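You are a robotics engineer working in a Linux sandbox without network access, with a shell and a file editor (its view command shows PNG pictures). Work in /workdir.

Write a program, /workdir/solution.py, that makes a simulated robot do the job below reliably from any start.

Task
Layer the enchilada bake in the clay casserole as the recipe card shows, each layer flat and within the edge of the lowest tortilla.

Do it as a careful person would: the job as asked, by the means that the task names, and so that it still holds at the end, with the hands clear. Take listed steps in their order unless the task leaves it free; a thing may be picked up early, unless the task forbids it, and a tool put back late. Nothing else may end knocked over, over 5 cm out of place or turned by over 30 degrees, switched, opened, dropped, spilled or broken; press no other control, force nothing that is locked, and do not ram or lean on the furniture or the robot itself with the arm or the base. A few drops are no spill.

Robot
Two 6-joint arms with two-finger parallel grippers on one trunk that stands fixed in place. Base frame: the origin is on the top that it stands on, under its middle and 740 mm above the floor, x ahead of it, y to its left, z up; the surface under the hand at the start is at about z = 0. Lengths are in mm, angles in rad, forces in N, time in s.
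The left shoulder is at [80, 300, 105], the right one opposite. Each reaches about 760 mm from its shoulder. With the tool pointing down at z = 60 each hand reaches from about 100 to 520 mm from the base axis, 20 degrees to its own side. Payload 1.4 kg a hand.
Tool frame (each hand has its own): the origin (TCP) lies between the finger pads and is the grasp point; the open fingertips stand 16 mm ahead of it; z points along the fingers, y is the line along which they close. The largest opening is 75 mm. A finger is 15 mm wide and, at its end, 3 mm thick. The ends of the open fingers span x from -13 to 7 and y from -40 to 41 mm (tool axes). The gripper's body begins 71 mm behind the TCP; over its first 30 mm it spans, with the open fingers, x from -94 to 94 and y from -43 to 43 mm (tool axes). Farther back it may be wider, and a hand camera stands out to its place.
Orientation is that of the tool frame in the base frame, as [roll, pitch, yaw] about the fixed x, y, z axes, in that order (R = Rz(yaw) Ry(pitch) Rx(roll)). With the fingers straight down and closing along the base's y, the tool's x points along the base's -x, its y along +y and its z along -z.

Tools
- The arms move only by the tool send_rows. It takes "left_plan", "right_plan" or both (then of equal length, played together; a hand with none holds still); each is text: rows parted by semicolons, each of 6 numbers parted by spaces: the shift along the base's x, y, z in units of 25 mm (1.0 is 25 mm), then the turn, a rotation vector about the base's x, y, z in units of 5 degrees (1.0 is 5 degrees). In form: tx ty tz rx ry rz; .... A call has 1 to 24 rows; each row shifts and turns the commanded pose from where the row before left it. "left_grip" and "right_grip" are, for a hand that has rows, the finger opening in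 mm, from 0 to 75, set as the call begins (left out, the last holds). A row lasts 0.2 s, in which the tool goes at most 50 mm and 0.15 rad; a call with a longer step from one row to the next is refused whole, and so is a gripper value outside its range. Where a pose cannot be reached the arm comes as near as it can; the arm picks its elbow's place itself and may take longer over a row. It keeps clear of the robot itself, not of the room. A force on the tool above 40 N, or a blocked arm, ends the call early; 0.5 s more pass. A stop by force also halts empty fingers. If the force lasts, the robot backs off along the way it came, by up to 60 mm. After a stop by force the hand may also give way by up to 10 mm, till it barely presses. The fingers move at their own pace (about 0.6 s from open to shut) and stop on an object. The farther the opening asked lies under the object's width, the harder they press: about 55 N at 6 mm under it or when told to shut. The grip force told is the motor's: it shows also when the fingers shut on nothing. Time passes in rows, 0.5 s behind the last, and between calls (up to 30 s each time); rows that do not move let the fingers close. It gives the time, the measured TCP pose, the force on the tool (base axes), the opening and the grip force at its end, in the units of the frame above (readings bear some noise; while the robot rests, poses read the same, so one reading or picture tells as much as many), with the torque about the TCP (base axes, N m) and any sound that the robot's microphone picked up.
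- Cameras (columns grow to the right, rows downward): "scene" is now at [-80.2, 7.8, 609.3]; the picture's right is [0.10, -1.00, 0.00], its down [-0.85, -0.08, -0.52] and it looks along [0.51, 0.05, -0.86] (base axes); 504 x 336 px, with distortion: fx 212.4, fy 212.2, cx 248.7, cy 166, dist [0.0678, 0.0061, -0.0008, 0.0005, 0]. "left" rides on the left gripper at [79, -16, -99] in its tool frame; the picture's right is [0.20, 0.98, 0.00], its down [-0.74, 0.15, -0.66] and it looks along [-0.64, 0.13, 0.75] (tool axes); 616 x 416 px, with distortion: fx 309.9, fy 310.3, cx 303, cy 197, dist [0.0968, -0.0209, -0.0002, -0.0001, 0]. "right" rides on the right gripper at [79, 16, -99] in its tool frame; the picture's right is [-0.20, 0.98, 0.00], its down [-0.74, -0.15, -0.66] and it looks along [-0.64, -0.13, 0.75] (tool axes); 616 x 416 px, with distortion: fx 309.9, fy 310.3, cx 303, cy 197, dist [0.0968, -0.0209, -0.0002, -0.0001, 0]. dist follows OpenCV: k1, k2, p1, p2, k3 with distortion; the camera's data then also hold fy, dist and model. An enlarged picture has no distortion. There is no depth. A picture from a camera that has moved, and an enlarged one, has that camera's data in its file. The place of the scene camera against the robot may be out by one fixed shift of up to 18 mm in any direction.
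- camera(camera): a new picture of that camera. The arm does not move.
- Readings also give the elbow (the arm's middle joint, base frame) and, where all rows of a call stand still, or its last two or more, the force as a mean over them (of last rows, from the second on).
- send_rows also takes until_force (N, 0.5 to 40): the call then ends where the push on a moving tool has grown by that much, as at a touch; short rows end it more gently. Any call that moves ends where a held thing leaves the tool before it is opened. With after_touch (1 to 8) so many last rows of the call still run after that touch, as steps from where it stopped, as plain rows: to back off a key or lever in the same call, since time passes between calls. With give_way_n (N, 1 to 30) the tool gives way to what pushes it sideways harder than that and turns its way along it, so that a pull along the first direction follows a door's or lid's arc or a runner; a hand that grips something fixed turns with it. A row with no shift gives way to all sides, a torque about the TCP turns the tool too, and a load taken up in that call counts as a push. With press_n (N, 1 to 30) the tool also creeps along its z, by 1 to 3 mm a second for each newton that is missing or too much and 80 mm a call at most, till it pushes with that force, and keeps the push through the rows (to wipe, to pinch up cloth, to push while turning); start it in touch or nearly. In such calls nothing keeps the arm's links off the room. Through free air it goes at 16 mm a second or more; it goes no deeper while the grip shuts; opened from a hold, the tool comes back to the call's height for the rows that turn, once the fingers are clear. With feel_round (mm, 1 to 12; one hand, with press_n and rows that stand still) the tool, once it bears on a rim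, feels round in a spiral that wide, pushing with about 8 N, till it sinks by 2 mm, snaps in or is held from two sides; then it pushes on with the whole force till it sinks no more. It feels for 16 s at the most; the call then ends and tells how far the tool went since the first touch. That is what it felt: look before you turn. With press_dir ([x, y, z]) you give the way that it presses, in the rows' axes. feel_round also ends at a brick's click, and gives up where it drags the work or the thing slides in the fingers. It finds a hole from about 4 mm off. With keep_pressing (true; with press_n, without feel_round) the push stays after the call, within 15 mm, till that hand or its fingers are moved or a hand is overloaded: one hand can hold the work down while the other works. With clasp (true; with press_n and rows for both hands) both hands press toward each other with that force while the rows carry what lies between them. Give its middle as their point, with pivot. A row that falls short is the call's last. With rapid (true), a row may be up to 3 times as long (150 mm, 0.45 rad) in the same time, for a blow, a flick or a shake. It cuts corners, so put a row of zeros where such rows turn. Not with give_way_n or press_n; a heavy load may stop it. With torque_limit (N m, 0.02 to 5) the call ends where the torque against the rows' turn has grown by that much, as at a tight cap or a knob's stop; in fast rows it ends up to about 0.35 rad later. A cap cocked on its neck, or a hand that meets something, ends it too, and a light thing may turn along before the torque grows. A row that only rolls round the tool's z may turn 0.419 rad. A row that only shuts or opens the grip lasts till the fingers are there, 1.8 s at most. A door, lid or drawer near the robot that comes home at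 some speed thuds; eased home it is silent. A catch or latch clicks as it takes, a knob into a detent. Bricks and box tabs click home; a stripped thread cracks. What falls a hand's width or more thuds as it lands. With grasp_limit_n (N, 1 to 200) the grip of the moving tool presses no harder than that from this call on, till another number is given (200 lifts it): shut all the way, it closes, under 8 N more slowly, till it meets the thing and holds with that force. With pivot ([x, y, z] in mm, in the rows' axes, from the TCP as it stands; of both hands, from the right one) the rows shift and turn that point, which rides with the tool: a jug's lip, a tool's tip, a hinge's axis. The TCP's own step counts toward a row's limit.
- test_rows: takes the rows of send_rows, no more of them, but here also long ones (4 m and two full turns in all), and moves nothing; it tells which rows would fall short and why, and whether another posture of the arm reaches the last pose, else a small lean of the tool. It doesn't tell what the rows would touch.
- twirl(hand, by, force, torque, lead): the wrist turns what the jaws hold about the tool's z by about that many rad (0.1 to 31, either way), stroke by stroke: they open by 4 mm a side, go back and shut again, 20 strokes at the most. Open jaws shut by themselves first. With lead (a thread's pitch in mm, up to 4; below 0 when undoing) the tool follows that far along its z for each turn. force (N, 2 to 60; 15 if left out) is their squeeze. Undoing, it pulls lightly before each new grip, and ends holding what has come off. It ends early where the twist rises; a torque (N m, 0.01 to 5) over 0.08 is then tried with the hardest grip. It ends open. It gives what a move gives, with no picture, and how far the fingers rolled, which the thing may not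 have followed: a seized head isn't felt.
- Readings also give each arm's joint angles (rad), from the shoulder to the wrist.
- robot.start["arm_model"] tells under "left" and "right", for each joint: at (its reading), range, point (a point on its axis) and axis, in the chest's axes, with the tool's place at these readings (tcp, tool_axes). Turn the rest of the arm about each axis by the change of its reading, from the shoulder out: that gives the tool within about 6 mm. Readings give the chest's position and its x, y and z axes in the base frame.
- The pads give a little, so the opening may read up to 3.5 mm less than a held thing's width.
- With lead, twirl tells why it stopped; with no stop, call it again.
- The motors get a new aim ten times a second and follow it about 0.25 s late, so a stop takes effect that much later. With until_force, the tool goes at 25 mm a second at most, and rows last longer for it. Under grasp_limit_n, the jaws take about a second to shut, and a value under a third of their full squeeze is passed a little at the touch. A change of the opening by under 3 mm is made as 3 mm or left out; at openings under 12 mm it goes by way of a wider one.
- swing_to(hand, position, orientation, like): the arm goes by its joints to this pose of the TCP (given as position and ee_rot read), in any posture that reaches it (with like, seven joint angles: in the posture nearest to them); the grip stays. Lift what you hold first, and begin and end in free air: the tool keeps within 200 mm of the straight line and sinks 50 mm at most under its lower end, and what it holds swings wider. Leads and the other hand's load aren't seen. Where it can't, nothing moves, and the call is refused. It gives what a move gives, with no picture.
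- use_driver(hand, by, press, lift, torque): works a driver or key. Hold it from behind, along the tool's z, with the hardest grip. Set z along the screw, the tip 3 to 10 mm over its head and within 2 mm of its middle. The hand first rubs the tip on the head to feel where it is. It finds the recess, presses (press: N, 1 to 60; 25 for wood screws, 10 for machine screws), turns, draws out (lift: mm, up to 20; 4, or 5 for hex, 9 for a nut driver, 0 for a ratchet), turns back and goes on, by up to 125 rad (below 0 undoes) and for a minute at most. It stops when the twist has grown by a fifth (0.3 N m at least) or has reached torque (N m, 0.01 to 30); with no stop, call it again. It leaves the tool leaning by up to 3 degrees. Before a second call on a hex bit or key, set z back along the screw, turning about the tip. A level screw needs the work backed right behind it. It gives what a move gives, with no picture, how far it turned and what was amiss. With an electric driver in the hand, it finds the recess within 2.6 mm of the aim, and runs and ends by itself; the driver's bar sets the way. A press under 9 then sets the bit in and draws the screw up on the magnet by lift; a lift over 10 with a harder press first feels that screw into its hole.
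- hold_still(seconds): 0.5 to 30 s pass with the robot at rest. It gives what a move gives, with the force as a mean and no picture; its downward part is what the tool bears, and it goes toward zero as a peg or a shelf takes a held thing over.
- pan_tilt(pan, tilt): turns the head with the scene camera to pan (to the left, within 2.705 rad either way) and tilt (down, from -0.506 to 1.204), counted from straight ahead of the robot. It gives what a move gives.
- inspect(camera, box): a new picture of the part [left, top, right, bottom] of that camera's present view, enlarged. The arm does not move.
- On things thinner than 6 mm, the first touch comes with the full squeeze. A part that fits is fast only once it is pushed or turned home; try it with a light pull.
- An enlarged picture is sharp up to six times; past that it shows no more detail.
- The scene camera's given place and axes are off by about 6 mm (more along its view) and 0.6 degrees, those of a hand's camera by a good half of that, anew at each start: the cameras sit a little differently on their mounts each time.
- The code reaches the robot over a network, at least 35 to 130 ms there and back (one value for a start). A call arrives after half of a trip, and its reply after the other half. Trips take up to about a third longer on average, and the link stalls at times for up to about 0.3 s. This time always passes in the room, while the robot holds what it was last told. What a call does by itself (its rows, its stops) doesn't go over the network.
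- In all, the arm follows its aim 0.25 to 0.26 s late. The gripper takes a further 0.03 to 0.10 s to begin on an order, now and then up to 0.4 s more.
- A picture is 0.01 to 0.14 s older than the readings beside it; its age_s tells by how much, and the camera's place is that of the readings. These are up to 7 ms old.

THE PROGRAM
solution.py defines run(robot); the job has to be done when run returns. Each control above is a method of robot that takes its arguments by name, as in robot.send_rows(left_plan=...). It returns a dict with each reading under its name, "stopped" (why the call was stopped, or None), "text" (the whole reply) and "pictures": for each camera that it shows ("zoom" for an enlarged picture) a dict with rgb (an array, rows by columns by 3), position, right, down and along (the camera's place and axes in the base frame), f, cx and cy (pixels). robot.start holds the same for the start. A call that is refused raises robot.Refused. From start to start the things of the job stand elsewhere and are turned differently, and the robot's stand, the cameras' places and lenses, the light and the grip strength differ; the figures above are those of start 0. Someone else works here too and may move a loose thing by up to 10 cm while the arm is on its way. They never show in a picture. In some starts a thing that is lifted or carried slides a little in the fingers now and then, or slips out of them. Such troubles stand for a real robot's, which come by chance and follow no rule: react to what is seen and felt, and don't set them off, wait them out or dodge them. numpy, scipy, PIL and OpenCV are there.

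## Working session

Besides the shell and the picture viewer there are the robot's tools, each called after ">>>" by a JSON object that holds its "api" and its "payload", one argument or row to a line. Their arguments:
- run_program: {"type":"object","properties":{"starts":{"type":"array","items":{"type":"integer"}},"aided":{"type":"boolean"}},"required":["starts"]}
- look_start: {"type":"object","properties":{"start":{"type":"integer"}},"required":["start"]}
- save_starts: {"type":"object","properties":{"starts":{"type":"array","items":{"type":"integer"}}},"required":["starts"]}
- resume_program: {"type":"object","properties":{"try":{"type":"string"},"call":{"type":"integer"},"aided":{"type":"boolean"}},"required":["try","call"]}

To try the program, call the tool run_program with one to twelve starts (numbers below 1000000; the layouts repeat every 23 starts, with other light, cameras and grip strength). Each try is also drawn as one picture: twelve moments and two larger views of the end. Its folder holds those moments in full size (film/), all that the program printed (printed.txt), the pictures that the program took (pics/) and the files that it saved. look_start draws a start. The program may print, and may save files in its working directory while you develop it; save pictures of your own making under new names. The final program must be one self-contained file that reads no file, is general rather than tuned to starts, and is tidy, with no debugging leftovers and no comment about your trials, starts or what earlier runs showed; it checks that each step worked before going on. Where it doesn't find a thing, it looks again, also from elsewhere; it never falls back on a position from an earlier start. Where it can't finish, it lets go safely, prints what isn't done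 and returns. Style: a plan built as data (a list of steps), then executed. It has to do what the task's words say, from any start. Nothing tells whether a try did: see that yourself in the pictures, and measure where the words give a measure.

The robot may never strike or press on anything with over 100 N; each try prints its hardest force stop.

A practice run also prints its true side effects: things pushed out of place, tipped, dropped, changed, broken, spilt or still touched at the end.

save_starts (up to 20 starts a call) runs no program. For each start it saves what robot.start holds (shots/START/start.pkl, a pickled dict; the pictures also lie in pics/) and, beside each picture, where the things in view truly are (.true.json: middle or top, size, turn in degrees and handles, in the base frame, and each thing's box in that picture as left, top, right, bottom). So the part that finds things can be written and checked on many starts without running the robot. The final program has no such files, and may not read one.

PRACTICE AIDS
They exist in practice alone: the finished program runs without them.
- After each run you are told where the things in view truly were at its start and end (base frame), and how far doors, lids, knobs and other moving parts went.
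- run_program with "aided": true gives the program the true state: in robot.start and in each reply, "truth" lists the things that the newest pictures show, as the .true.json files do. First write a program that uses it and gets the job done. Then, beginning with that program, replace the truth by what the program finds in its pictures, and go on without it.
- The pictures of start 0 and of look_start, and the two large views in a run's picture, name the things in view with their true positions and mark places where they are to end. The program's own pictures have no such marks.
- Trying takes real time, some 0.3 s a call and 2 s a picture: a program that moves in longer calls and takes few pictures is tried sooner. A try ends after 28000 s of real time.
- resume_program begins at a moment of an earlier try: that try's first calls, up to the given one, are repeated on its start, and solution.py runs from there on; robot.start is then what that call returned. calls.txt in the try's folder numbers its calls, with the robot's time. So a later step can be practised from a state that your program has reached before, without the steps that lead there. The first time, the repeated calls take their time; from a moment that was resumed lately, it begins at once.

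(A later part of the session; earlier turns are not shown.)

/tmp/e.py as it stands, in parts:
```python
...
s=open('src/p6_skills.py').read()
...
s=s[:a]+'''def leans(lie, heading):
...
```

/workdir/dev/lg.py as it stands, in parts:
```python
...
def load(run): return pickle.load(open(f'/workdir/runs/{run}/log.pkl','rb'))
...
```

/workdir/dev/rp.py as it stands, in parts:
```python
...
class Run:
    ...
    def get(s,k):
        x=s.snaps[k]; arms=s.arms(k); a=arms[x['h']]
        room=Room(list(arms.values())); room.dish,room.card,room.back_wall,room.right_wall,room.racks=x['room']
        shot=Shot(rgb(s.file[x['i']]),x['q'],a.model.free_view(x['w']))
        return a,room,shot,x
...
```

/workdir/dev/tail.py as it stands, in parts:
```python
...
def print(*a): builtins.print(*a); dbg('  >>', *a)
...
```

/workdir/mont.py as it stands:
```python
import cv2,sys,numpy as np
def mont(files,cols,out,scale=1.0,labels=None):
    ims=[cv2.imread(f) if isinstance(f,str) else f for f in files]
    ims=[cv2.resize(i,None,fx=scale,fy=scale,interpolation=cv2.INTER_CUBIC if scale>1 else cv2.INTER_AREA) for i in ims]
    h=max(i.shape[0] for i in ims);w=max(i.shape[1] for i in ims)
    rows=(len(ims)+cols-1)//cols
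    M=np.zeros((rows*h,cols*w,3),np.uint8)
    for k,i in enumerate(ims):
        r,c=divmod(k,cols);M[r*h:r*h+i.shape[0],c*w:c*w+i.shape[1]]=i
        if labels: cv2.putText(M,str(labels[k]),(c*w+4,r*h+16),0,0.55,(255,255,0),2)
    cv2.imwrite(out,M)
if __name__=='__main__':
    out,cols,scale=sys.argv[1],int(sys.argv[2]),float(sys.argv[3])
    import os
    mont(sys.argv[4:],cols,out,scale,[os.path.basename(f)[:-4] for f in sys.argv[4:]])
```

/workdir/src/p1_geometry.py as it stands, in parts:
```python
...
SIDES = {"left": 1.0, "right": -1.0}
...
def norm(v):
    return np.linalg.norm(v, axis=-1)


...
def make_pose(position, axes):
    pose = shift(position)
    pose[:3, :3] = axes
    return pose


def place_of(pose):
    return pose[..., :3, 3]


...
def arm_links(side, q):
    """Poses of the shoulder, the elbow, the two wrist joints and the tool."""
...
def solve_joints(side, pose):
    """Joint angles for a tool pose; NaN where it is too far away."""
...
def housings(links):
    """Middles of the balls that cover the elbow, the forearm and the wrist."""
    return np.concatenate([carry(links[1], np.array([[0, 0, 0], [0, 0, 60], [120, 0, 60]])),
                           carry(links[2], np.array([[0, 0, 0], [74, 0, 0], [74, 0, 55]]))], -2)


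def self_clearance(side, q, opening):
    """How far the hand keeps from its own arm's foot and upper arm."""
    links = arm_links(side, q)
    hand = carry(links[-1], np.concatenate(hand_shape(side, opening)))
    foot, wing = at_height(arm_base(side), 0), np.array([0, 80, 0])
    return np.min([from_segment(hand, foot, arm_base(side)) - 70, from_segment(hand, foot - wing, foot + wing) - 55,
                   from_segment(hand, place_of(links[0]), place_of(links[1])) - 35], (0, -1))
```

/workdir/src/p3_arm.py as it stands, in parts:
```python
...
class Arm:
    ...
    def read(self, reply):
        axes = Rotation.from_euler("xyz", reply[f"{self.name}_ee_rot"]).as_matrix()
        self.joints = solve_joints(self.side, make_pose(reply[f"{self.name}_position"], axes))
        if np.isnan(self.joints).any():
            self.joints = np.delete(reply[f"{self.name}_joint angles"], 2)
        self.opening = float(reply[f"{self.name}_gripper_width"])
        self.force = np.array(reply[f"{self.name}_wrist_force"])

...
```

```bash
cd /workdir; cat dev/pin.py; for d in runs/020_*; do awk -v d=${d#runs/020_start} '/^== layer/{l=$3} /held.*tip/{h=$2"/"$NF} /   N /{n[l]=n[l]" "$3":"$7; if(!(l in hh)) hh[l]=h} END{for(k in n) print k, d, hh[k], n[k]}' $d/dbg.txt; done | sed 's/,9.0\]//; s/\[//g; s/\]//g; s/,[0-9]* / /2g; s/,[0-9]*$//' | sort -n | grep "^[147]"
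```

```text
import re,glob,sys
rows=[]
for f in sorted(glob.glob('runs/%s*/dbg.txt'%sys.argv[1])):
    L=open(f).read().split('\n')
    for i,l in enumerate(L):
        m=re.match(r'\s+pinch (\w+) (\S+) (\w\w)(\S+) tilt (\S+) turn (\d+) hd (\d+) p (\d+) r 0 off (\S+) w (\d+)',l)
        if not m: continue
        nx=L[i+1:i+5]; g=re.search(r'grip 0 -> (\S+) tip (\S+).* (\S+)$',nx[0])
        if not g: continue
        out='miss' if 'missed' in nx[1] else ('slip@lift' if nx[1].endswith(' 0.0') else 'SLIP' if 'slipped' in nx[2] or 'left the' in nx[2] or 'left the' in nx[1] else 'ok')
        rows.append((m[3],int(m[6]),f.split('/')[1][9:],m[2],m[4],m[5],'p'+m[8],'w'+m[10],g[1],'z'+g[2].split(',')[2][:-1],'F'+g[3],nx[1].split()[-1] if 'held' in nx[1] else '',out))
for r in sorted(rows,key=lambda r:(r[0],min(r[1],180-r[1]))):
    if r[-1]!='ok' or len(sys.argv)>2 and r[0] in sys.argv[2]: print(*r)
print(len(rows))
1, 11 -48.2,-3.2/1.7  -3.2:11,-1 -3.2:6,-2
1, 14 -49.1,-2.1/1.7  -2.1:5,2 -2.1:-2,2
1, 15 -49.0,5.3/1.6  5.3:7,0 5.3:2,0
1, 16 -50.0,-0.1/1.6  -0.1:10,-4 3.5:8,-1 3.5:0,-1
1, 20 -48.5,-2.3/1.8  -2.3:8,-3 0.7:8,-2 0.7:3,-1
1, 21 -48.2,-11.0/1.6  -11.0:8,-1 -11.0:-1,1
1, 22 -46.6,1.1/1.6  1.1:10,-2 1.1:2,-2
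1, 25 -49.1,4.0/1.6  4.0:7,-3 6.5:9,0 6.5:2,0
1, 26 -48.9,3.9/1.6  3.9:1,0 3.9:4,0
1, 30 -46.8,-4.2/1.6  -4.2:10,-8 3.6:12,-4 7.5:12,-1 7.5:6,1
1, 31 -49.8,0.3/1.6  0.3:10,-2 0.3:2,-1
1, 9 -47.2,4.3/1.6  4.3:14,-3 7.0:14,-1 7.0:8,-2
4, 11 -48.2,-0.6/1.7  -0.6:12,-2 -0.6:4,-2
4, 14 -49.6,-2.1/1.7  -2.1:9,5 -7.4:6,3 -10.6:6,0 -10.6:-2,-1
4, 15 -49.7,-1.3/1.6  -1.3:10,0 -1.3:2,0
4, 16 -48.9,-0.8/1.6  -0.8:12,-1 -0.8:6,-1
4, 20 -49.0,-0.1/1.5  -0.1:10,0 -0.1:3,1
4, 21 -49.3,1.6/1.6  1.6:10,-4 5.4:11,-2 5.4:2,-1
4, 22 -49.4,8.7/1.6  8.7:12,-1 8.7:3,-2
4, 25 -50.6,7.5/1.6  7.5:12,5 2.5:12,4 -1.1:11,2 -1.1:5,0
4, 26 -46.9,6.0/1.6  6.0:10,3 2.6:9,3 0.1:10,1 0.1:2,1
4, 30 -47.1,-1.8/1.6  -1.8:13,-1 -1.8:5,-1
4, 31 -49.7,4.8/1.6  4.8:11,-1 4.8:3,-2
4, 9 -48.5,-1.1/1.6  -1.1:9,-2 -1.1:-2,-2
7, 11 -50.7,-2.1/1.7  -2.1:13,-6 4.2:13,-4 8.2:12,-2 8.2:5,-1
7, 14 -47.5,11.0/1.7  11.0:9,3 7.7:9,1 7.7:1,0
7, 15 -48.7,3.6/1.6  3.6:15,-2 3.6:6,-2
7, 16 -39.6,-4.2/2.6  -4.2:10,-9 4.6:10,-4 8.9:10,-1 8.9:2,2
7, 20 -49.5,2.7/1.5  2.7:9,-7 10.1:8,-4 13.6:8,-2 13.6:1,-1
7, 21 -51.8,1.8/1.6  1.8:8,-9 10.9:6,-3 14.0:6,-2 14.0:0,1
7, 22 -48.6,7.2/1.6  7.2:11,4 2.8:9,5 -1.9:9,2 -1.9:-1,-2
7, 25 -51.0,0.5/1.6  0.5:9,-16 12.5:4,-7 19.1:3,-4 19.1:0,5
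7, 26 -46.8,-7.2/1.6  -7.2:14,1 -7.2:5,1
7, 30 -48.4,0.6/1.4  0.6:14,-5 5.6:13,-2 5.6:4,0
7, 31 -44.6,-4.0/1.6  -4.0:15,-11 7.2:13,-6 13.5:12,-1 13.5:7,0
7, 9 -48.9,-2.6/1.6  -2.6:12,-8 5.9:11,-5 10.6:10,-2 10.6:3,2
```

```bash
cd /workdir; cat > dev/calls.py <<'E'
import pickle,sys,numpy as np
run,tag,name=sys.argv[1:4]
st,calls=pickle.load(open(f'runs/{run}/log.pkl','rb'))
f=lambda p:str(np.round(p).astype(int).tolist()).replace(' ','')
last=None
for i,(n,kw,t,r) in enumerate(calls):
    if tag not in t or n!='send_rows': continue
    h='left' if 'left_plan' in kw else 'right'; p=np.array(r[h+'_position']); rows=kw[h+'_plan'].count(';')+1
    if rows==1: continue
    T=[x for x in r.get('truth') or [] if name in x['name']]
    x=min(T,key=lambda x:np.linalg.norm(x['centre']-p)) if T else None
    if len(sys.argv)>4 and not int(sys.argv[4])<=i+1<=int(sys.argv[5]): continue
    print(i+1,round(r['time']),h[0],rows,kw.get(h+'_grip',''),f(p),'w',r[h+'_gripper_width'],'gF',r[h+'_gripper_force'],'F',f(r[h+'_wrist_force']),x and (f(x['centre']),x.get('yaw'),x.get('tilt'),*[(k,v) for k,v in x.items() if k not in('name','centre','size','yaw','tilt','foot_top_z','corners','own_corners','top_z')]),r['stopped'] or '')
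E
python dev/calls.py 020_start20 "mushroom slice 3" mush | cut -c1-150
```

```text
172 263 r 16 0.0 [558,-184,138] w 0.0 gF 1.8 F [7,4,2] ('[297,101,16]', 66.0, 0) 
175 271 r 24 0.0 [591,-282,110] w 0.0 gF 2.5 F [7,1,1] ('[297,101,16]', 66.0, 0) 
176 274 r 12 0.0 [628,-352,134] w 0.0 gF 2.0 F [11,0,3] ('[297,101,16]', 66.0, 0) 
179 278 r 7 0.0 [621,-148,130] w 0.0 gF 3.1 F [8,1,1] ('[297,101,16]', 66.0, 0) 
182 282 r 11 0.0 [426,-358,132] w 0.0 gF 2.7 F [4,1,2] ('[297,101,16]', 66.0, 0) 
185 290 r 24 0.0 [363,-356,85] w 0.0 gF 2.7 F [-4,0,0] ('[406,-413,5]', -74.0, 0) 
186 293 r 12 0.0 [380,-368,74] w 0.0 gF 1.9 F [-7,-1,-2] ('[406,-413,5]', -74.0, 0) 
189 302 r 24 54.0 [382,-375,61] w 54.3 gF 0.0 F [5,0,1] ('[406,-413,5]', -74.0, 0) 
190 304 r 8 54.0 [407,-394,62] w 54.3 gF 0.2 F [3,-1,0] ('[406,-413,5]', -74.0, 0) 
193 307 r 5  [407,-405,34] w 54.3 gF 0.0 F [1,2,2] ('[406,-413,5]', -74.0, 0) 
194 308 r 6  [408,-411,18] w 54.3 gF 0.0 F [1,1,1] ('[406,-413,5]', -74.0, 0) 
195 311 r 2 0.0 [408,-412,18] w 31.9 gF 3.0 F [1,2,3] ('[405,-414,5]', -74.0, 0) 
196 313 r 5  [407,-394,64] w 25.3 gF 17.6 F [1,0,-2] ('[404,-398,47]', -74.0, 1) 
197 318 r 24  [380,37,87] w 25.1 gF 6.5 F [-1,-3,-2] ('[385,39,69]', 53.0, 4) 
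198 320 r 7  [332,105,96] w 25.1 gF 7.1 F [-4,-6,-3] ('[336,109,78]', 76.0, 1) 
201 323 r 7  [340,125,41] w 25.1 gF 6.6 F [3,4,1] ('[345,129,23]', 76.0, 1) 
202 325 r 2 43.9 [339,125,39] w 44.0 gF 0.0 F [-2,-3,0] ('[345,129,16]', 76.0, 0) 
203 326 r 6  [331,106,94] w 44.0 gF 0.1 F [0,-1,-2] ('[345,129,16]', 76.0, 0) 
```

```bash
cd /workdir; cat > dev/squeeze.py <<'E'
import pickle,sys,glob,numpy as np
n=0
for pat in sys.argv[2:]:
  for d in sorted(glob.glob('runs/%s*'%pat)):
    try: st,calls=pickle.load(open(d+'/log.pkl','rb'))
    except Exception: continue
    for i,(nm,kw,t,r) in enumerate(calls):
        if kw.get('grasp_limit_n',99)>20: continue
        h='left' if 'left_plan' in kw else 'right'; seq=[]
        for j in range(i,min(i+12,len(calls))):
            c=calls[j]
            if j>i and h+'_grip' in c[1]: break
            if h+'_gripper_width' in c[3] and c[1].get(h+'_plan','').count(';'): seq.append((c[3][h+'_gripper_width'],c[3][h+'_gripper_force']))
        if seq[0][0]<10: continue
        n+=1; s=np.array(seq); held=s[s[:,0]>10]
        if held[:,1].max()>float(sys.argv[1]) or np.ptp(s[:,0])>2: print(d[5:],i+1,t[9:20],*['%.1f/%.1f'%x for x in seq[:6]])
print(n)
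E
python dev/squeeze.py 6.0 017 020
```

```text
017_start1 141 mushroom sl 31.9/8.1 31.4/6.7 31.4/6.5 31.4/6.0
017_start1 202 mushroom sl 31.9/6.8 31.6/6.6 31.6/6.6 31.6/6.0
017_start1 294 onion slice 42.0/7.8 42.0/7.9 42.0/7.9 42.0/7.7
017_start1 315 onion slice 21.3/7.7 21.3/6.8 21.3/6.2 21.3/6.3
017_start1 425 jalapeno ri 26.0/7.7 26.0/7.2 26.0/7.7 26.0/7.1
017_start1 447 jalapeno ri 26.6/7.1 26.6/7.2 26.6/6.8 26.6/6.6 26.6/7.0
017_start1 468 jalapeno ri 26.0/7.3 26.0/7.7 26.0/7.5 26.0/7.0
017_start11 292 onion slice 20.7/6.8 20.7/7.4 20.7/7.0 20.7/6.7
017_start11 311 onion slice 42.0/6.4 42.0/6.1 42.0/6.1 42.0/6.6
017_start11 334 onion slice 19.9/8.8 19.9/8.6 19.6/7.9 19.6/7.8
017_start14 140 mushroom sl 31.3/10.7 31.4/3.3 31.4/3.2 31.4/3.7
017_start14 295 onion slice 40.3/11.3 40.8/7.9 40.8/7.4 40.8/8.1
017_start14 428 jalapeno ri 26.8/5.3 26.8/5.7 26.8/6.5 26.8/6.1
017_start14 448 jalapeno ri 26.4/6.2 26.4/6.7 26.4/7.2 26.4/6.4
017_start15 142 mushroom sl 32.8/9.1 31.7/4.5 31.7/4.2 31.7/4.2 31.7/4.0
017_start15 214 mushroom sl 34.6/8.1 32.6/3.9 32.6/4.5 32.6/4.7
017_start15 321 onion slice 21.8/6.3 21.8/5.3 21.4/4.6 21.4/4.9 21.4/4.5
017_start15 345 onion slice 42.1/6.8 42.1/6.0 42.1/5.6 42.1/6.1
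017_start15 460 jalapeno ri 25.9/8.2 25.9/7.7 25.9/8.2 25.9/8.2
017_start15 482 jalapeno ri 26.5/6.9 26.5/6.7 26.5/6.8 26.5/6.9 26.5/6.8
017_start17 250 mushroom sl 31.7/10.6 29.5/5.8 29.5/5.6 29.5/5.8
017_start17 371 onion slice 41.4/10.9 41.9/8.2 41.9/7.8 41.9/7.8
017_start17 389 onion slice 41.0/6.2 41.0/6.3 41.0/6.7 41.0/5.9
017_start17 503 jalapeno ri 26.5/7.1 26.5/6.9 26.5/6.8 26.5/6.7
017_start17 525 jalapeno ri 26.8/5.2 26.8/5.8 26.8/6.1 26.8/5.1
017_start2 135 mushroom sl 30.4/8.9 29.7/5.3 29.7/4.9 29.7/5.3
017_start2 158 mushroom sl 34.0/8.5 32.3/5.3 32.3/5.0 32.3/5.2 32.3/5.5
017_start2 338 onion slice 20.8/8.8 20.8/8.4 20.8/7.9 20.8/7.8
017_start21 341 onion slice 20.8/7.8 20.8/8.0 20.8/8.4 20.8/7.7
017_start21 369 onion slice 23.7/3.3 0.0/26.0 0.0/26.3 0.0/25.8
017_start3 160 mushroom sl 29.0/0.0 0.0/9.0 0.0/9.1
017_start3 325 onion slice 20.9/8.7 21.4/4.7 21.4/4.8 21.4/4.2
017_start3 359 onion slice 42.0/7.9 42.0/7.7 42.0/7.1 42.0/8.0 42.0/7.6
017_start3 404 onion slice 20.6/7.6 20.6/8.0 20.6/8.3 20.6/8.1 20.6/8.3
017_start3 519 jalapeno ri 25.9/6.8 25.9/7.2 25.9/7.1 25.9/7.0 25.9/7.0
017_start3 543 jalapeno ri 26.2/6.8 26.4/7.6 26.2/6.1 26.2/6.2 26.2/6.3
017_start4 140 mushroom sl 34.3/8.0 32.6/5.1 32.6/4.5 32.6/4.9
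017_start4 161 mushroom sl 34.3/6.6 32.3/5.2 32.3/5.3 32.3/4.3
017_start4 295 onion slice 42.2/6.5 42.2/6.2 42.2/6.7 42.2/6.7
017_start4 313 onion slice 20.7/8.4 20.7/9.0 20.7/8.8 20.7/8.9
017_start4 427 jalapeno ri 26.5/6.1 26.5/5.7 26.5/5.5 26.5/5.9
017_start4 471 jalapeno ri 25.8/7.4 25.8/7.6 25.8/7.5 25.8/7.9 25.8/7.4
017_start7 274 onion slice 42.0/7.3 42.0/7.7 42.0/7.2 42.0/7.6
017_start7 293 onion slice 20.9/8.5 20.9/9.2 20.9/8.8 20.9/8.7
017_start8 134 mushroom sl 31.4/12.6 30.0/5.4 30.0/4.7 30.0/5.3
017_start8 159 mushroom sl 24.1/2.8 0.0/20.6 0.0/20.2 0.0/20.0
017_start8 195 mushroom sl 29.7/5.8 29.7/6.1 29.7/5.4 29.7/5.8 29.7/5.5
017_start8 533 jalapeno ri 26.0/7.7 26.0/7.1 26.0/7.1 26.0/7.2
017_start9 160 mushroom sl 33.0/9.7 15.1/0.0 0.5/0.1
017_start9 179 mushroom sl 32.0/12.2 29.6/5.6 29.6/5.3 29.6/5.4
017_start9 201 mushroom sl 33.8/12.5 32.5/4.9 32.5/4.8 32.5/5.0 32.5/5.0
017_start9 290 onion slice 39.8/18.5 40.8/8.9 40.8/8.0 40.8/8.0 40.8/8.7
017_start9 329 onion slice 42.4/6.8 42.4/6.9 42.4/6.1 42.4/6.6
017_start9 503 jalapeno ri 26.8/6.5 26.8/6.4 26.8/6.6 26.8/7.1
020_start11 148 mushroom sl 32.5/7.9 31.9/5.4 31.9/5.6 31.9/5.7
020_start11 181 mushroom sl 29.7/11.3 28.8/5.7 28.8/6.3 28.8/6.4
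020_start11 354 onion slice 40.3/18.6 41.2/8.8 41.2/8.2 41.2/8.6
020_start11 476 jalapeno ri 26.6/7.4 26.6/7.0 26.6/7.5 26.6/7.8
020_start11 494 jalapeno ri 26.6/7.1 26.6/6.4 26.6/6.4 26.6/6.9
020_start14 141 mushroom sl 30.6/6.1 30.3/5.1 30.3/4.8 30.3/4.7
020_start14 296 onion slice 20.7/8.1 20.7/8.2 20.7/7.9 20.7/7.8
020_start14 317 onion slice 20.7/8.0 20.7/8.3 20.5/7.0 20.5/7.2
020_start14 346 onion slice 42.2/6.4 42.2/6.3 42.2/6.3 42.2/6.1
020_start14 443 jalapeno ri 26.7/7.6 26.7/7.0 26.7/7.0 26.7/6.7
020_start14 461 jalapeno ri 26.4/7.0 26.4/6.4 26.4/7.0 26.4/6.3
020_start15 140 mushroom sl 31.9/4.4 31.9/5.2 0.0/0.1
020_start15 256 mushroom sl 33.5/7.6 32.8/4.6 32.8/4.2 32.8/4.9
020_start15 344 onion slice 41.8/5.9 41.8/5.3 41.8/6.5 41.8/5.7 41.8/5.6
020_start15 393 onion slice 41.9/7.3 41.9/6.9 41.9/7.8 41.9/7.5
020_start15 508 jalapeno ri 26.1/6.7 26.1/6.8 26.1/7.0 26.1/7.0
020_start15 528 jalapeno ri 26.5/6.7 26.5/7.0 26.5/7.1 26.5/6.7 26.5/6.8
020_start16 146 mushroom sl 30.6/11.1 29.3/5.2 29.3/4.7 29.3/5.2
020_start16 270 mushroom sl 31.1/12.4 29.8/5.6 29.8/5.7 29.8/6.1
020_start16 450 onion slice 41.7/8.1 41.7/7.9 41.7/7.4 41.7/7.3
020_start16 566 jalapeno ri 26.7/6.8 26.7/6.7 26.7/6.4 26.7/6.9 26.7/6.4
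020_start20 195 mushroom sl 31.9/3.0 25.3/17.6 25.1/6.5 25.1/7.1 25.1/6.6
020_start20 329 onion slice 40.7/17.4 41.8/7.8 41.8/8.0 41.8/7.7
020_start20 483 jalapeno ri 26.4/5.4 26.4/5.1 26.4/4.8 26.4/6.1
020_start21 330 onion slice 41.6/7.2 41.6/7.1 41.6/6.8 41.6/6.6 41.6/6.5
020_start21 483 jalapeno ri 25.6/6.7 25.6/6.6 25.6/6.6 25.6/6.7 25.6/6.4 25.6/6.3
020_start21 507 jalapeno ri 26.6/6.1 26.6/6.6 26.6/6.3 26.6/5.8 26.6/5.8 26.6/6.4
020_start22 180 mushroom sl 31.0/10.4 30.1/5.6 30.1/5.2 30.1/4.8 30.1/5.2
020_start22 340 onion slice 21.7/6.3 21.7/6.3 21.7/2.5 21.7/2.6
020_start22 534 jalapeno ri 26.0/6.3 26.0/6.2 26.0/6.2 26.0/6.2 26.0/6.2
020_start25 244 mushroom sl 33.4/11.2 32.0/4.9 32.0/5.2 32.0/5.2
020_start25 340 onion slice 20.7/4.8 0.0/36.1
020_start25 355 onion slice 21.4/8.5 21.2/8.5 20.9/6.5 20.9/7.0
020_start25 375 onion slice 20.7/8.5 20.7/8.5 20.7/8.1 20.7/7.7
020_start25 399 onion slice 20.5/7.0 20.5/7.3 20.5/7.0 20.5/6.9 20.5/7.4
020_start25 504 jalapeno ri 26.0/6.1 26.0/6.3 26.0/6.5 26.0/6.8
020_start25 525 jalapeno ri 26.5/15.7 26.7/7.6 26.7/7.2 26.7/7.4
020_start25 547 jalapeno ri 26.2/7.0 26.2/6.7 26.0/6.4 26.0/6.8 26.0/6.3
020_start26 147 mushroom sl 32.4/8.2 31.6/5.5 31.6/5.5 31.6/6.6
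020_start26 217 mushroom sl 32.4/6.6 31.2/6.4 31.2/6.6 31.2/7.1 31.2/6.6
020_start26 317 onion slice 20.7/8.4 20.7/8.1 20.7/7.6 20.7/8.2
020_start26 336 onion slice 20.7/8.1 20.7/7.7 20.7/7.8 20.7/7.6
020_start26 359 onion slice 20.7/8.3 20.7/8.2 20.7/8.1 20.7/8.1
020_start26 484 jalapeno ri 26.1/6.7 26.1/6.7 26.1/6.6 26.1/7.1
020_start30 145 mushroom sl 33.4/9.9 32.0/5.3 32.0/6.1 32.0/5.8 32.0/5.2
020_start30 201 mushroom sl 28.6/6.1 28.6/6.1 28.6/6.8 28.6/6.2
020_start30 293 onion slice 21.0/6.8 21.0/7.2 21.0/6.6 21.0/7.1
020_start30 314 onion slice 42.9/3.5 42.9/3.8 41.3/9.0 41.3/8.4 41.3/9.0
020_start30 468 jalapeno ri 26.2/7.2 26.2/7.2 26.2/7.3 26.2/7.3
020_start30 490 jalapeno ri 26.6/5.1 26.2/8.7 26.2/8.8 26.2/9.1 26.2/8.6
020_start31 138 mushroom sl 31.7/10.8 29.8/5.7 29.8/5.7 29.8/5.4
020_start31 585 onion slice 22.1/4.4 0.0/0.8
020_start31 614 onion slice 21.4/8.2 21.4/8.9 21.4/8.7 21.4/7.8
020_start9 294 onion slice 39.0/8.0 39.0/7.9 39.0/7.8 39.0/7.7
020_start9 323 onion slice 21.3/7.2 21.3/7.3 21.3/7.3 21.3/7.0 21.3/6.3
020_start9 452 jalapeno ri 26.0/7.9 26.0/7.5 26.0/7.8 26.0/7.5 26.0/6.9 26.0/7.8
020_start9 472 jalapeno ri 26.8/6.3 26.8/6.5 26.8/6.1 26.8/6.0
206
```

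```bash
cd /workdir; grep -il "broken" runs/*/*.txt | head; cat runs/020_start20/printed.txt | cut -c1-200; grep -i "sound\|heard\|crack" runs/020_start20/calls.txt runs/020_start20/dbg.txt | head -3; python - <<'E'
import pickle
st,calls=pickle.load(open('runs/020_start20/log.pkl','rb'))
for i in (194,195): print(calls[i][1].keys(), calls[i][3]['text'][:700].replace('\n',' | '))
print([t for t in calls[200][3]['truth'] if 'mush' in t['name']])
E
python dev/calls.py 020_start30 "layer 8" chee | cut -c1-170 | head -12; grep -A8 "== layer 8" runs/020_start30/dbg.txt | cut -c1-150
```

```text
layer 9, jalapeno ring 1 of 3: the fingers missed the jalapeno ring
The bake is layered.
dict_keys(['right_plan', 'grasp_limit_n', 'right_grip']) time: 310.7 | left_position: [206.1, 456.0, 177.0] | left_ee_rot: [3.129, 0.262, -2.4] | left_wrist_force: [0.1, -0.3, -0.3] | left_mean force: [-0.14, -0.25, -0.28] | left_ft_torque: [-0.03, -0.03, 0.04] | left_gripper_width: 0.0 | left_gripper_force: 42.4 | left_joint angles: [-0.808, -0.272, 0.0, 1.838, 1.312, 1.566, -0.065] | left_elbow: [24.9, 262.9, 359.2] | right_position: [407.5, -411.8, 17.5] | right_ee_rot: [3.112, 0.6, 1.502] | right_wrist_force: [1.4, 1.5, 3.0] | right_mean force: [0.44, 0.85, 1.87] | right_ft_torque: [0.06, 0.03, 0.04] | right_gripper_width: 31.9 | right_gripper_force: 3.0 | right_joint angles: [-0.154, 0.356, 0.0, 1.862, 0.829, 2.166, 1.447] | right_elbow: [171.1, -317.0, 352.8] | right joints allo
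dict_keys(['right_plan']) time: 312.8 | left_position: [206.1, 456.0, 177.0] | left_ee_rot: [3.129, 0.262, -2.4] | left_wrist_force: [-0.8, 0.2, -0.8] | left_ft_torque: [0.01, -0.02, -0.02] | left_gripper_width: 0.0 | left_gripper_force: 42.3 | left_joint angles: [-0.808, -0.272, 0.0, 1.838, 1.312, 1.566, -0.065] | left_elbow: [24.9, 262.9, 359.2] | right_position: [407.3, -394.3, 63.6] | right_ee_rot: [3.112, 0.6, 1.502] | right_wrist_force: [1.2, -0.1, -1.9] | right_ft_torque: [0.05, 0.0, 0.03] | right_gripper_width: 25.3 | right_gripper_force: 17.6 | right_joint angles: [-0.105, 0.3, 0.0, 1.742, 1.04, 2.169, 1.508] | right_elbow: [158.1, -310.0, 356.9] | right joints allow a turn about the tool's z of: [0.524, -3.665] | chest position: [-0.0, 0.2, 1
[{'name': 'mushroom slice', 'centre': [345.0, 129.0, 23.0], 'size': [39.0, 36.0, 10.0], 'yaw': 76.0, 'tilt': 1, 'foot_top_z': [17.0, 28.0]}, {'name': 'mushroom slice', 'centre': [296.0, 156.0, 16.0], 'size': [39.0, 36.0, 10.0], 'yaw': 170.0, 'tilt': 0, 'foot_top_z': [11.0, 21.0]}, {'name': 'mushroom slice', 'centre': [297.0, 101.0, 16.0], 'size': [39.0, 36.0, 10.0], 'yaw': 66.0, 'tilt': 0, 'foot_top_z': [11.0, 21.0]}]
405 642 l 14  [208,448,172] w 0.0 gF 44.9 F [-2,-3,-4] ('[283,135,23]', None, None, ('lies_open', 1.0)) 
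406 646 r 22 0.0 [218,-360,213] w 0.0 gF 44.0 F [1,-1,0] ('[230,-360,19]', None, None, ('lies_open', 1.0)) stopped in row 15 (right hand): the arm was blocked; the comman
407 647 r 2 14.0 [218,-360,213] w 14.1 gF 0.0 F [1,1,-1] ('[230,-360,19]', None, None, ('lies_open', 1.0)) 
408 650 r 8 0.0 [210,-353,233] w 0.0 gF 33.3 F [-2,-2,0] ('[230,-360,19]', None, None, ('lies_open', 1.0)) 
411 652 r 6 0.0 [248,-321,224] w 0.0 gF 33.0 F [-1,-2,-4] ('[230,-360,19]', None, None, ('lies_open', 1.0)) 
414 657 r 10 40.46120758956736 [289,-355,77] w 40.0 gF 0.0 F [-3,0,0] ('[230,-360,19]', None, None, ('lies_open', 1.0)) 
415 658 r 3  [288,-357,55] w 40.0 gF 0.0 F [0,0,1] ('[230,-360,19]', None, None, ('lies_open', 1.0)) 
418 660 r 3  [285,-357,45] w 40.0 gF 0.0 F [4,1,0] ('[230,-360,19]', None, None, ('lies_open', 1.0)) 
419 662 r 5  [274,-357,31] w 40.0 gF 0.0 F [4,1,0] ('[230,-360,19]', None, None, ('lies_open', 1.0)) 
420 663 r 2 0.0 [271,-357,32] w 1.8 gF 58.4 F [3,1,2] ('[225,-361,20]', None, None, ('lies_open', 1.0)) 
423 667 r 11  [229,-356,145] w 1.8 gF 58.1 F [4,0,0] ('[225,-362,86]', None, None, ('lies_open', 0.09)) 
424 673 r 24  [315,-251,156] w 1.8 gF 58.4 F [-2,-2,-1] ('[313,-254,97]', None, None, ('lies_open', 0.1)) 
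== layer 8, cheese slice 1 of 1 t 639 cpu 59
   !! 406 stopped in row 15 (right hand): the arm was blocked; the commanded pose is now the measured one ['the right forearm leant on something, up t
  >> layer 8, cheese slice 1 of 1: stopped in row 15 (right hand): the arm was blocked; the commanded pose is now the measured one
   grip 14 -> 14.1 tip [220.1,-355.4,194.4] hd -13 p 63 F [1,1,-1] 0.0
   slats -10 gap 13.25 racks [] ch[0,0]
   edge right [230,-360,19] hd 180 p 69 r -90 off [-36.6,0.0,-3.2] w 40 spare 5.1
   grip 0 -> 1.8 tip [265.3,-359.1,17.9] hd -137 p 62 F [3,1,2] 58.4
   held [-39.0,-1.7,9.0] tip [225,-358,129] 1.8
   N y -1.7 tip [-30.0,0.8,18.7] e [12,2,41] 1.0 1.4
```

```bash
cd /workdir; grep -h '!!' runs/020_*/dbg.txt | cut -c1-260; python - <<'E'
exec(open('dev/rp.py').read())
r=Run('020_start30'); np.set_printoptions(precision=2)
for i in range(396,409):
    c=r.calls[i]
    if c[0]=='send_rows' and ';' in str(c[1]): print(i+1,[k for k in c[1] if 'plan' in k],np.delete(c[3]['right_joint angles'],2),c[3]['right_position'],c[3]['right_elbow'])
import inspect
E
grep -n "def self_clearance" -B2 -A16 src/p1_geometry.py; grep -n "ELBOW_LEAST\|JOINT_RANGE =" -A1 src/p1_geometry.py
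```

```text
   !! 142 stopped in row 14 (right hand): the held thing left the tool; the commanded pose is now the measured one ['heard: thud']
   !! 341 stopped in row 3 (right hand): the held thing left the tool; the commanded pose is now the measured one []
   !! 468 None ['the right forearm leant on something, up to 9 N']
   !! 469 None ['the right forearm leant on something, up to 8 N']
   !! 471 None ['the right forearm leant on something, up to 8 N']
   !! 406 stopped in row 15 (right hand): the arm was blocked; the commanded pose is now the measured one ['the right forearm leant on something, up to 10 N']
   !! 586 stopped in row 4 (right hand): the held thing left the tool; the commanded pose is now the measured one []
397 ['left_plan'] [-0.38 -0.25  1.82  1.33  1.54  0.01] [260.4, -374.3, 176.6] [19.1, -284.2, 361.3]
398 ['left_plan'] [-0.38 -0.25  1.82  1.33  1.54  0.01] [260.3, -374.3, 176.6] [19.1, -284.2, 361.3]
399 ['left_plan'] [-0.38 -0.25  1.82  1.33  1.54  0.01] [260.3, -374.3, 176.6] [19.1, -284.2, 361.3]
400 ['left_plan'] [-0.38 -0.25  1.82  1.33  1.54  0.01] [260.3, -374.3, 176.6] [19.1, -284.2, 361.3]
402 ['left_plan'] [-0.38 -0.25  1.82  1.33  1.54  0.01] [260.3, -374.3, 176.6] [19.1, -284.2, 361.3]
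405 ['left_plan'] [-0.38 -0.25  1.82  1.33  1.54  0.01] [260.3, -374.4, 176.6] [19.1, -284.2, 361.3]
406 ['right_plan'] [-0.83 -0.61  1.96  1.41  1.29  0.77] [218.1, -359.8, 213.1] [-27.9, -203.9, 322.1]
407 ['right_plan'] [-0.83 -0.61  1.96  1.41  1.29  0.77] [218.1, -359.7, 213.1] [-27.9, -203.9, 322.1]
408 ['right_plan'] [-1.1  -0.84  2.06  1.45  1.13  1.28] [209.7, -353.2, 232.7] [-20.9, -141.8, 281.0]
195-
196-
197:def self_clearance(side, q, opening):
198-    """How far the hand keeps from its own arm's foot and upper arm."""
199-    links = arm_links(side, q)
200-    hand = carry(links[-1], np.concatenate(hand_shape(side, opening)))
201-    foot, wing = at_height(arm_base(side), 0), np.array([0, 80, 0])
202-    return np.min([from_segment(hand, foot, arm_base(side)) - 70, from_segment(hand, foot - wing, foot + wing) - 55,
203-                   from_segment(hand, place_of(links[0]), place_of(links[1])) - 35], (0, -1))
27:JOINT_RANGE = np.array([[-2.583, 3.019], [-1.536, 2.059], [0.035, 3.054],
28-                        [-1.536, 1.536], [0.035, 3.107], [-2.059, 2.059]])
29:ELBOW_LEAST = 0.38
30-WRIST_TO_TCP = np.array([44.0, 0.0, 166.3])
```

```bash
cd /workdir; grep -l "leant" runs/*/dbg.txt | tr '\n' ' '; python - <<'E'
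exec(open('dev/rp.py').read())
np.set_printoptions(precision=2)
for d in sorted(glob.glob('runs/0[12]*/log.pkl')):
    st,calls=pickle.load(open(d,'rb'))
    for i,c in enumerate(calls):
        t=c[3].get('text','')
        if 'leant' in t:
            h='right' if 'right forearm' in t or 'right upper' in t or 'the right' in t else 'left'
            if h+'_elbow' in c[3]: print(d[5:16],i+1,c[2][:24],[l for l in t.split('\n') if 'leant' in l][0][:60],np.delete(c[3][h+'_joint angles'],2),c[3][h+'_position'],c[3][h+'_elbow'])
E
sed -n 31,52p src/p1_geometry.py | head -5; sed -n 158,195p src/p1_geometry.py
```

```text
runs/020_start25/dbg.txt runs/020_start30/dbg.txt TIP = np.array([0.0, 0.0, 16.0])


def vector(x, y, z):
    return np.stack(np.broadcast_arrays(x, y, z), -1).astype(float)
    levers = [mass[j:] @ (places[..., j:, :] - places[..., j, None, :]) for j in range(4)]
    return np.stack([(np.cross(lever, -UP) * axis).sum(-1) for lever, axis in zip(levers, axes)], -1)


FINGER_OUTLINE = np.array([[-45, 2.2, -27], [-18, 0, 1.4], [-5.2, -0.2, 15.3], [5.5, -0.4, 14.6],
                           [5.7, 2.4, 15.9], [5.6, 7.5, -11], [5.6, 23, -48]])


def on_finger(points, sign, opening):
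    """Points given from a finger's inner face, in the tool's frame."""
    return (points + [0, opening / 2, 0]) * [1, sign, 1]


def subdivide(corners, step):
    pieces = [np.linspace(a, b, int(norm(b - a) // step) + 3)[1:-1] for a, b in zip(corners, corners[1:])]
    return np.concatenate(pieces)


def hand_shape(side, opening):
    """Points on the fingers, and points on the rest of the hand, in the tool's frame."""
    finger = np.r_[FINGER_OUTLINE, subdivide(FINGER_OUTLINE, 14), [[-18, 5, 1], [-45, 12, -27], [-70, 13, -44]]]
    fingers = np.concatenate([on_finger(finger, sign, opening) for sign in (-1, 1)])
    plate = np.r_[vector(*grid(np.linspace(-96, 10, 6), [-44, 44], [-58, -80])),
                  vector(*grid([-96, 10], [-15, 15], [-58, -92]))]
    wrist = np.concatenate([ring(np.array([-44, 0, z]), 31, 8) for z in (-105, -135, -170)])
    camera = np.array([[90, 0, -92], [104, 0, -109], [88, 0, -124], [72, 0, -106]])
    camera = np.r_[camera + [0, 12, 0], camera - [0, 12, 0], [[20, 0, -115], [50, 0, -110]]] - [0, 17 * side, 0]
    return fingers, np.r_[plate, wrist, camera]


HOUSING_RADII = np.array([50.0, 45.0, 35.0, 42.0, 40.0, 38.0])


def housings(links):
    """Middles of the balls that cover the elbow, the forearm and the wrist."""
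    return np.concatenate([carry(links[1], np.array([[0, 0, 0], [0, 0, 60], [120, 0, 60]])),
                           carry(links[2], np.array([[0, 0, 0], [74, 0, 0], [74, 0, 55]]))], -2)
Traceback (most recent call last):
  File "<stdin>", line 4, in <module>
ValueError: too many values to unpack (expected 2)
```

```bash
cd /workdir; python - <<'E'
exec(open('dev/rp.py').read())
np.set_printoptions(precision=2)
for d in ('runs/020_start25/log.pkl','runs/020_start30/log.pkl'):
    st,calls=pickle.load(open(d,'rb'))
    for i,c in enumerate(calls):
        t=c[3].get('text','')
        if 'leant' in t:
            h='right'
            if h+'_elbow' in c[3]:
                q=np.delete(c[3][h+'_joint angles'],2); print(d[5:16],i+1,c[2][:24],q,c[3][h+'_position'],c[3][h+'_elbow'],np.round(housings(arm_links(-1,q))[:3]).tolist())
# how far back/in do the elbows go elsewhere
P=[]
for d in glob.glob('runs/020*/log.pkl')+glob.glob('runs/017*/log.pkl'):
    st,calls=pickle.load(open(d,'rb'))
    for c in calls:
        for h,s in SIDES.items():
            if h+'_plan' in c[1] and ';' in c[1][h+'_plan']:
                q=np.delete(c[3][h+'_joint angles'],2); b=housings(arm_links(s,q))[1]; P.append([*b,s,'leant' in c[3]['text'],q[1]])
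P=np.array(P); Q=P[P[:,0]<-20]; print(len(P),len(Q)); print(np.round(Q[np.argsort(Q[:,0])][:24],1))
E
```

```text
020_start25 468 layer 8, cheese slice 1  [ 0.55 -0.81  2.64  0.91  1.54 -0.93] [205.5, -246.4, 50.2] [-86.0, -389.0, 286.9] [[-86.0, -389.0, 287.0], [-73.0, -381.0, 345.0], [26.0, -321.0, 314.0]]
020_start25 469 layer 8, cheese slice 1  [ 0.55 -0.81  2.64  0.91  1.54 -0.93] [205.4, -246.4, 50.2] [-86.0, -389.0, 286.9] [[-86.0, -389.0, 287.0], [-73.0, -381.0, 345.0], [26.0, -321.0, 314.0]]
020_start25 471 layer 8, cheese slice 1  [ 0.52 -0.78  2.68  0.85  1.52 -0.96] [209.0, -245.9, 38.3] [-83.9, -382.0, 293.1] [[-84.0, -382.0, 293.0], [-67.0, -373.0, 350.0], [32.0, -316.0, 311.0]]
020_start30 406 layer 8, cheese slice 1  [-0.83 -0.61  1.96  1.41  1.29  0.77] [218.1, -359.8, 213.1] [-27.9, -203.9, 322.1] [[-28.0, -204.0, 322.0], [-37.0, -195.0, 381.0], [42.0, -281.0, 407.0]]
6594 725
[[-142.4 -252.2  293.8   -1.     0.    -1.1]
 [-140.2 -305.2  303.2   -1.     0.    -1. ]
 [-140.1 -308.4  329.7   -1.     0.    -0.9]
 [-139.5 -252.   290.2   -1.     0.    -1.1]
 [-137.6 -307.9  299.6   -1.     0.    -1. ]
 [-136.4 -302.8  332.1   -1.     0.    -0.9]
 [-136.2 -308.2  332.8   -1.     0.    -0.9]
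 [-135.1 -301.   333.2   -1.     0.    -0.9]
 [-133.3 -223.5  313.6   -1.     0.    -1. ]
 [-132.3 -216.   313.2   -1.     0.    -1. ]
 [-132.2 -335.4  326.8   -1.     0.    -0.9]
 [-131.  -260.9  299.1   -1.     0.    -1. ]
 [-130.8 -261.1  299.5   -1.     0.    -1. ]
 [-130.3 -231.8  306.5   -1.     0.    -1. ]
 [-130.3 -301.7  305.2   -1.     0.    -1. ]
 [-129.8 -234.6  301.6   -1.     0.    -1. ]
 [-128.1 -301.9  306.8   -1.     0.    -1. ]
 [-128.1 -263.   302.7   -1.     0.    -1. ]
 [-126.6 -442.1  277.8   -1.     0.    -1.1]
 [-126.5 -301.3  308.7   -1.     0.    -1. ]
 [-124.7 -266.   327.2   -1.     0.    -0.9]
 [-124.7 -243.5  307.    -1.     0.    -1. ]
 [-124.4 -258.8  344.6   -1.     0.    -0.8]
 [-124.3  398.3  314.1    1.     0.    -1. ]]
```

View /workdir/runs/020_start30/film/09_629s.png

```text
The path /workdir/runs/020_start30/film/09_629s.png does not exist. Please provide a valid path.
```

```bash
cd /workdir; python - <<'E'
exec(open('dev/rp.py').read())
np.set_printoptions(precision=2)
st,calls=pickle.load(open('runs/020_start25/log.pkl','rb'))
for i in range(462,478):
    c=calls[i]
    if 'right_plan' in c[1]: print(i+1,c[3]['time'],np.delete(c[3]['right_joint angles'],2),c[3]['right_position'],c[3]['right_wrist_force'],'leant' in c[3]['text'], np.round(self_clearance(-1,np.delete(c[3]['right_joint angles'],2),30)))
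print(calls[467][3]['text'][-600:])
P=[]
for d in glob.glob('runs/020*/log.pkl')+glob.glob('runs/017*/log.pkl'):
    st,calls=pickle.load(open(d,'rb'))
    for i,c in enumerate(calls):
        if 'right_plan' in c[1] and ';' in c[1]['right_plan']:
            q=np.delete(c[3]['right_joint angles'],2); P.append([*q,'leant' in c[3]['text'],int(d.split('start')[1].split('/')[0])])
P=np.array(P)
for q in ([0.55,-0.81,2.64,0.91,1.54,-0.93],[-0.83,-0.61,1.96,1.41,1.29,0.77]):
    o=np.argsort(norm((P[:,:6]-q)*[1,1,1,.7,.5,.2]))[:7]; print(P[o])
E
ls runs/020_start25/film runs/020_start30/film
```

```text
463 728.5 [-0.62 -0.96  2.19  1.4   1.02  1.24] [210.2, -257.1, 219.1] [1.8, 0.9, 1.6] False 67.0
464 729.2 [-0.63 -0.96  2.19  1.41  1.02  1.23] [209.7, -257.6, 218.6] [2.2, 1.3, 1.4] False 67.0
466 735.7 [ 0.04 -0.21  1.87  1.37  1.58 -0.14] [257.5, -299.4, 157.3] [3.4, -1.4, 2.5] False 54.0
467 739.2 [ 0.54 -0.81  2.55  0.99  1.52 -0.95] [205.4, -244.3, 72.1] [1.8, 0.1, 2.5] False 18.0
468 740.4 [ 0.55 -0.81  2.64  0.91  1.54 -0.93] [205.5, -246.4, 50.2] [3.4, -1.1, 1.4] True 14.0
469 741.1 [ 0.55 -0.81  2.64  0.91  1.54 -0.93] [205.4, -246.4, 50.2] [1.9, -1.4, 2.3] True 14.0
471 742.4 [ 0.52 -0.78  2.68  0.85  1.52 -0.96] [209.0, -245.9, 38.3] [-1.9, 0.8, 1.8] True 18.0
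472 743.8 [ 0.53 -0.8   2.68  0.84  1.53 -0.96] [210.8, -246.1, 40.7] [3.0, -0.2, 1.7] False 18.0
473 745.3 [ 0.46 -0.71  2.71  0.74  1.49 -1.01] [220.9, -247.8, 23.7] [-3.4, 2.2, -1.2] False 28.0
474 746.7 [ 0.47 -0.72  2.71  0.74  1.49 -1.02] [222.9, -244.4, 26.7] [0.0, -1.3, -1.4] False 30.0
475 748.0 [ 0.47 -0.72  2.71  0.73  1.49 -1.02] [223.5, -243.9, 27.1] [-0.2, -0.6, -0.1] False 31.0
476 748.8 [ 0.47 -0.72  2.71  0.73  1.49 -1.02] [223.6, -243.9, 27.2] [0.5, -0.9, -0.3] False 31.0
478 751.5 [ 0.33 -0.54  2.2   1.09  1.44 -1.13] [263.3, -248.5, 135.8] [-2.7, 1.3, -1.4] False 92.0
 1.339, 1.56, 0.045]
left_elbow: [31.1, 271.0, 362.0]
right_position: [205.5, -246.4, 50.2]
right_ee_rot: [-2.827, 0.264, -1.614]
right_wrist_force: [3.4, -1.1, 1.4]
right_ft_torque: [0.01, 0.03, 0.08]
right_gripper_width: 40.0
right_gripper_force: 0.0
right_joint angles: [0.546, -0.81, 0.0, 2.639, 0.906, 1.536, -0.932]
right_elbow: [-86.0, -389.0, 286.9]
right joints allow a turn about the tool's z of: [0.175, -0.698]
the right forearm leant on something, up to 9 N
chest position: [-0.1, 0.0, 105.0]
chest axes: [[1.0, 0.0, 0.0], [0.0, 1.0, 0.0], [0.0, 0.0, 1.0]]
head pan, tilt: [0.176, 0.979]
[[ 0.55 -0.81  2.64  0.91  1.54 -0.93  1.   25.  ]
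 [ 0.53 -0.8   2.68  0.84  1.53 -0.96  0.   25.  ]
 [ 0.52 -0.78  2.68  0.85  1.52 -0.96  1.   25.  ]
 [ 0.54 -0.81  2.55  0.99  1.52 -0.95  0.   25.  ]
 [ 0.47 -0.72  2.71  0.74  1.49 -1.02  0.   25.  ]
 [ 0.47 -0.72  2.71  0.73  1.49 -1.02  0.   25.  ]
 [ 0.46 -0.71  2.71  0.74  1.49 -1.01  0.   25.  ]]
[[-0.83 -0.61  1.96  1.41  1.29  0.77  1.   30.  ]
 [-0.83 -0.61  1.96  1.41  1.29  0.77  0.   30.  ]
 [-0.89 -0.73  2.03  1.32  1.24  1.4   0.   11.  ]
 [-0.88 -0.73  2.04  1.31  1.25  1.41  0.   11.  ]
 [-0.89 -0.75  2.05  1.31  1.23  1.49  0.   11.  ]
 [-0.95 -0.68  1.97  1.42  1.59  1.43  0.   26.  ]
 [-0.92 -0.76  2.04  1.32  1.21  1.48  0.   11.  ]]
runs/020_start25/film:
00_0s.png
01_41s.png
02_66s.png
03_108s.png
04_156s.png
05_230s.png
06_285s.png
07_396s.png
08_549s.png
09_713s.png
10_792s.png
11_896s.png

runs/020_start30/film:
00_0s.png
01_28s.png
02_69s.png
03_97s.png
04_144s.png
05_183s.png
06_259s.png
07_331s.png
08_460s.png
09_581s.png
10_762s.png
11_824s.png
```

```bash
cd /workdir; python - <<'E'
import cv2,numpy as np
a=[cv2.imread(f)[40:330,200:560] for f in ('runs/020_start25/film/09_713s.png','runs/020_start30/film/09_581s.png')]
cv2.imwrite('tmp/v.png',cv2.resize(np.hstack(a),None,fx=1.8,fy=1.8,interpolation=cv2.INTER_CUBIC))
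exec(open('dev/rp.py').read())
np.set_printoptions(precision=2)
st,calls=pickle.load(open('runs/020_start30/log.pkl','rb'))
c=calls[405]; rows=np.array([[float(v) for v in r.split()] for r in c[1]['right_plan'].split(';')])
p=calls[404][3]; P=make_pose(p['right_position'],Rotation.from_euler('xyz',p['right_ee_rot']).as_matrix())
for k,r in enumerate(rows):
    P=make_pose(place_of(P)+25*r[:3],Rotation.from_rotvec(np.radians(5*r[3:])).as_matrix()@P[:3,:3]); q=solve_joints(-1,P)
    if k%2==0 and k>8: print(k+1,q,place_of(P).round(),self_clearance(-1,q,0).round())
print([l for l in c[3]['text'].split('\n') if 'allow' in l or 'stopped' in l or 'leant' in l], c[3]['time']-p['time'])
E
```

```text
11 [-0.75 -0.54  1.94  1.41  1.32  0.64] [ 220. -359.  204.] 105.0
13 [-0.83 -0.6   1.97  1.42  1.28  0.76] [ 216. -357.  210.] 101.0
15 [-0.9  -0.65  1.99  1.43  1.24  0.87] [ 214. -355.  214.] 99.0
17 [-0.96 -0.7   2.01  1.44  1.2   0.97] [ 212. -354.  219.] 100.0
19 [-1.06 -0.78  2.05  1.45  1.14  1.12] [ 210. -353.  225.] 96.0
21 [-1.12 -0.82  2.07  1.46  1.11  1.21] [ 209. -353.  228.] 90.0
["right joints allow a turn about the tool's z of: [1.222, -3.491]", 'the right forearm leant on something, up to 10 N', 'stopped in row 15 (right hand): the arm was blocked; the commanded pose is now the measured one'] 3.6000000000000227
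```

View /workdir/tmp/v.png

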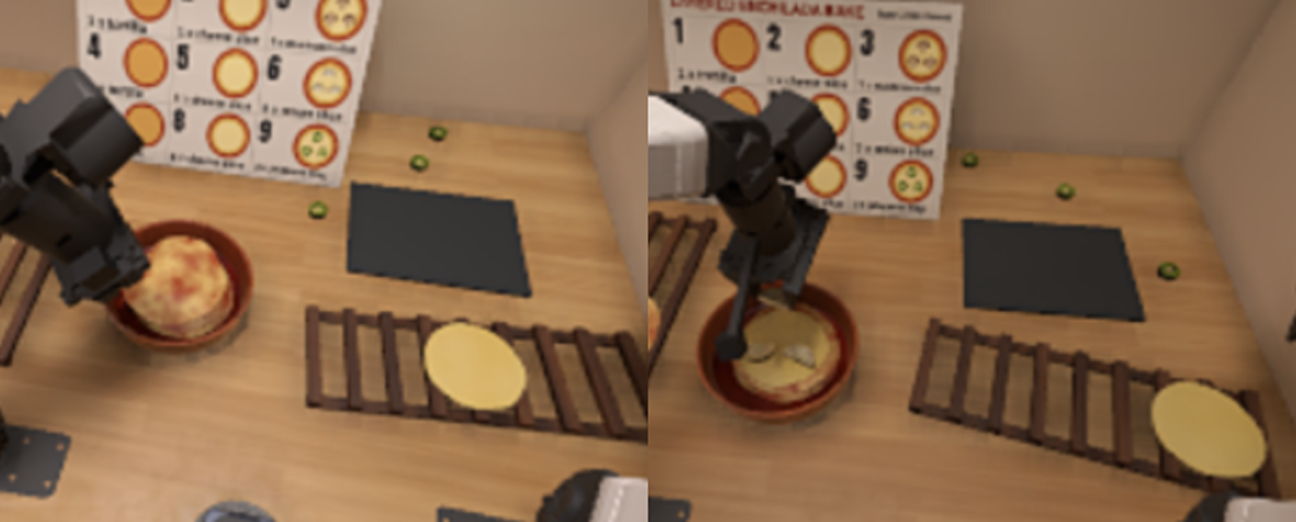

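```bash
cd /workdir; python - <<'E'
import cv2,numpy as np
a=[cv2.resize(cv2.imread(f),(640,427)) for f in ('runs/020_start25/pics/000_scene.png','runs/020_start30/pics/000_scene.png')]
b=[cv2.imread(f)[600:1000,:640] for f in ('runs/020_start25/film.png','runs/020_start30/film.png')]
cv2.imwrite('tmp/v.png',np.vstack([np.hstack(a),np.hstack(b)]))
exec(open('dev/rp.py').read())
for q in ([0.55,-0.81,2.64,0.91,1.54,-0.93],[-0.83,-0.61,1.96,1.41,1.29,0.77],[-0.9,-0.65,1.99,1.43,1.24,0.87],[-1.1,-0.84,2.06,1.45,1.13,1.28]):
    print(np.round(housings(arm_links(-1,np.array(q)))).tolist())
E
grep walls runs/020_start25/dbg.txt runs/020_start30/dbg.txt | sed 's/.*card/card/'
```

```text
[[-86.0, -389.0, 287.0], [-73.0, -381.0, 345.0], [26.0, -321.0, 314.0], [129.0, -258.0, 282.0], [154.0, -243.0, 214.0], [197.0, -216.0, 236.0]]
[[-29.0, -203.0, 321.0], [-37.0, -193.0, 380.0], [42.0, -280.0, 406.0], [124.0, -370.0, 434.0], [142.0, -390.0, 365.0], [177.0, -428.0, 385.0]]
[[-27.0, -191.0, 315.0], [-35.0, -180.0, 374.0], [37.0, -271.0, 401.0], [113.0, -367.0, 430.0], [130.0, -388.0, 361.0], [161.0, -428.0, 381.0]]
[[-20.0, -143.0, 281.0], [-29.0, -124.0, 338.0], [22.0, -225.0, 379.0], [75.0, -329.0, 422.0], [90.0, -359.0, 356.0], [112.0, -403.0, 381.0]]
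card [548,124] walls -470.0 737.0
card [554,144] walls -470.0 737.0
```

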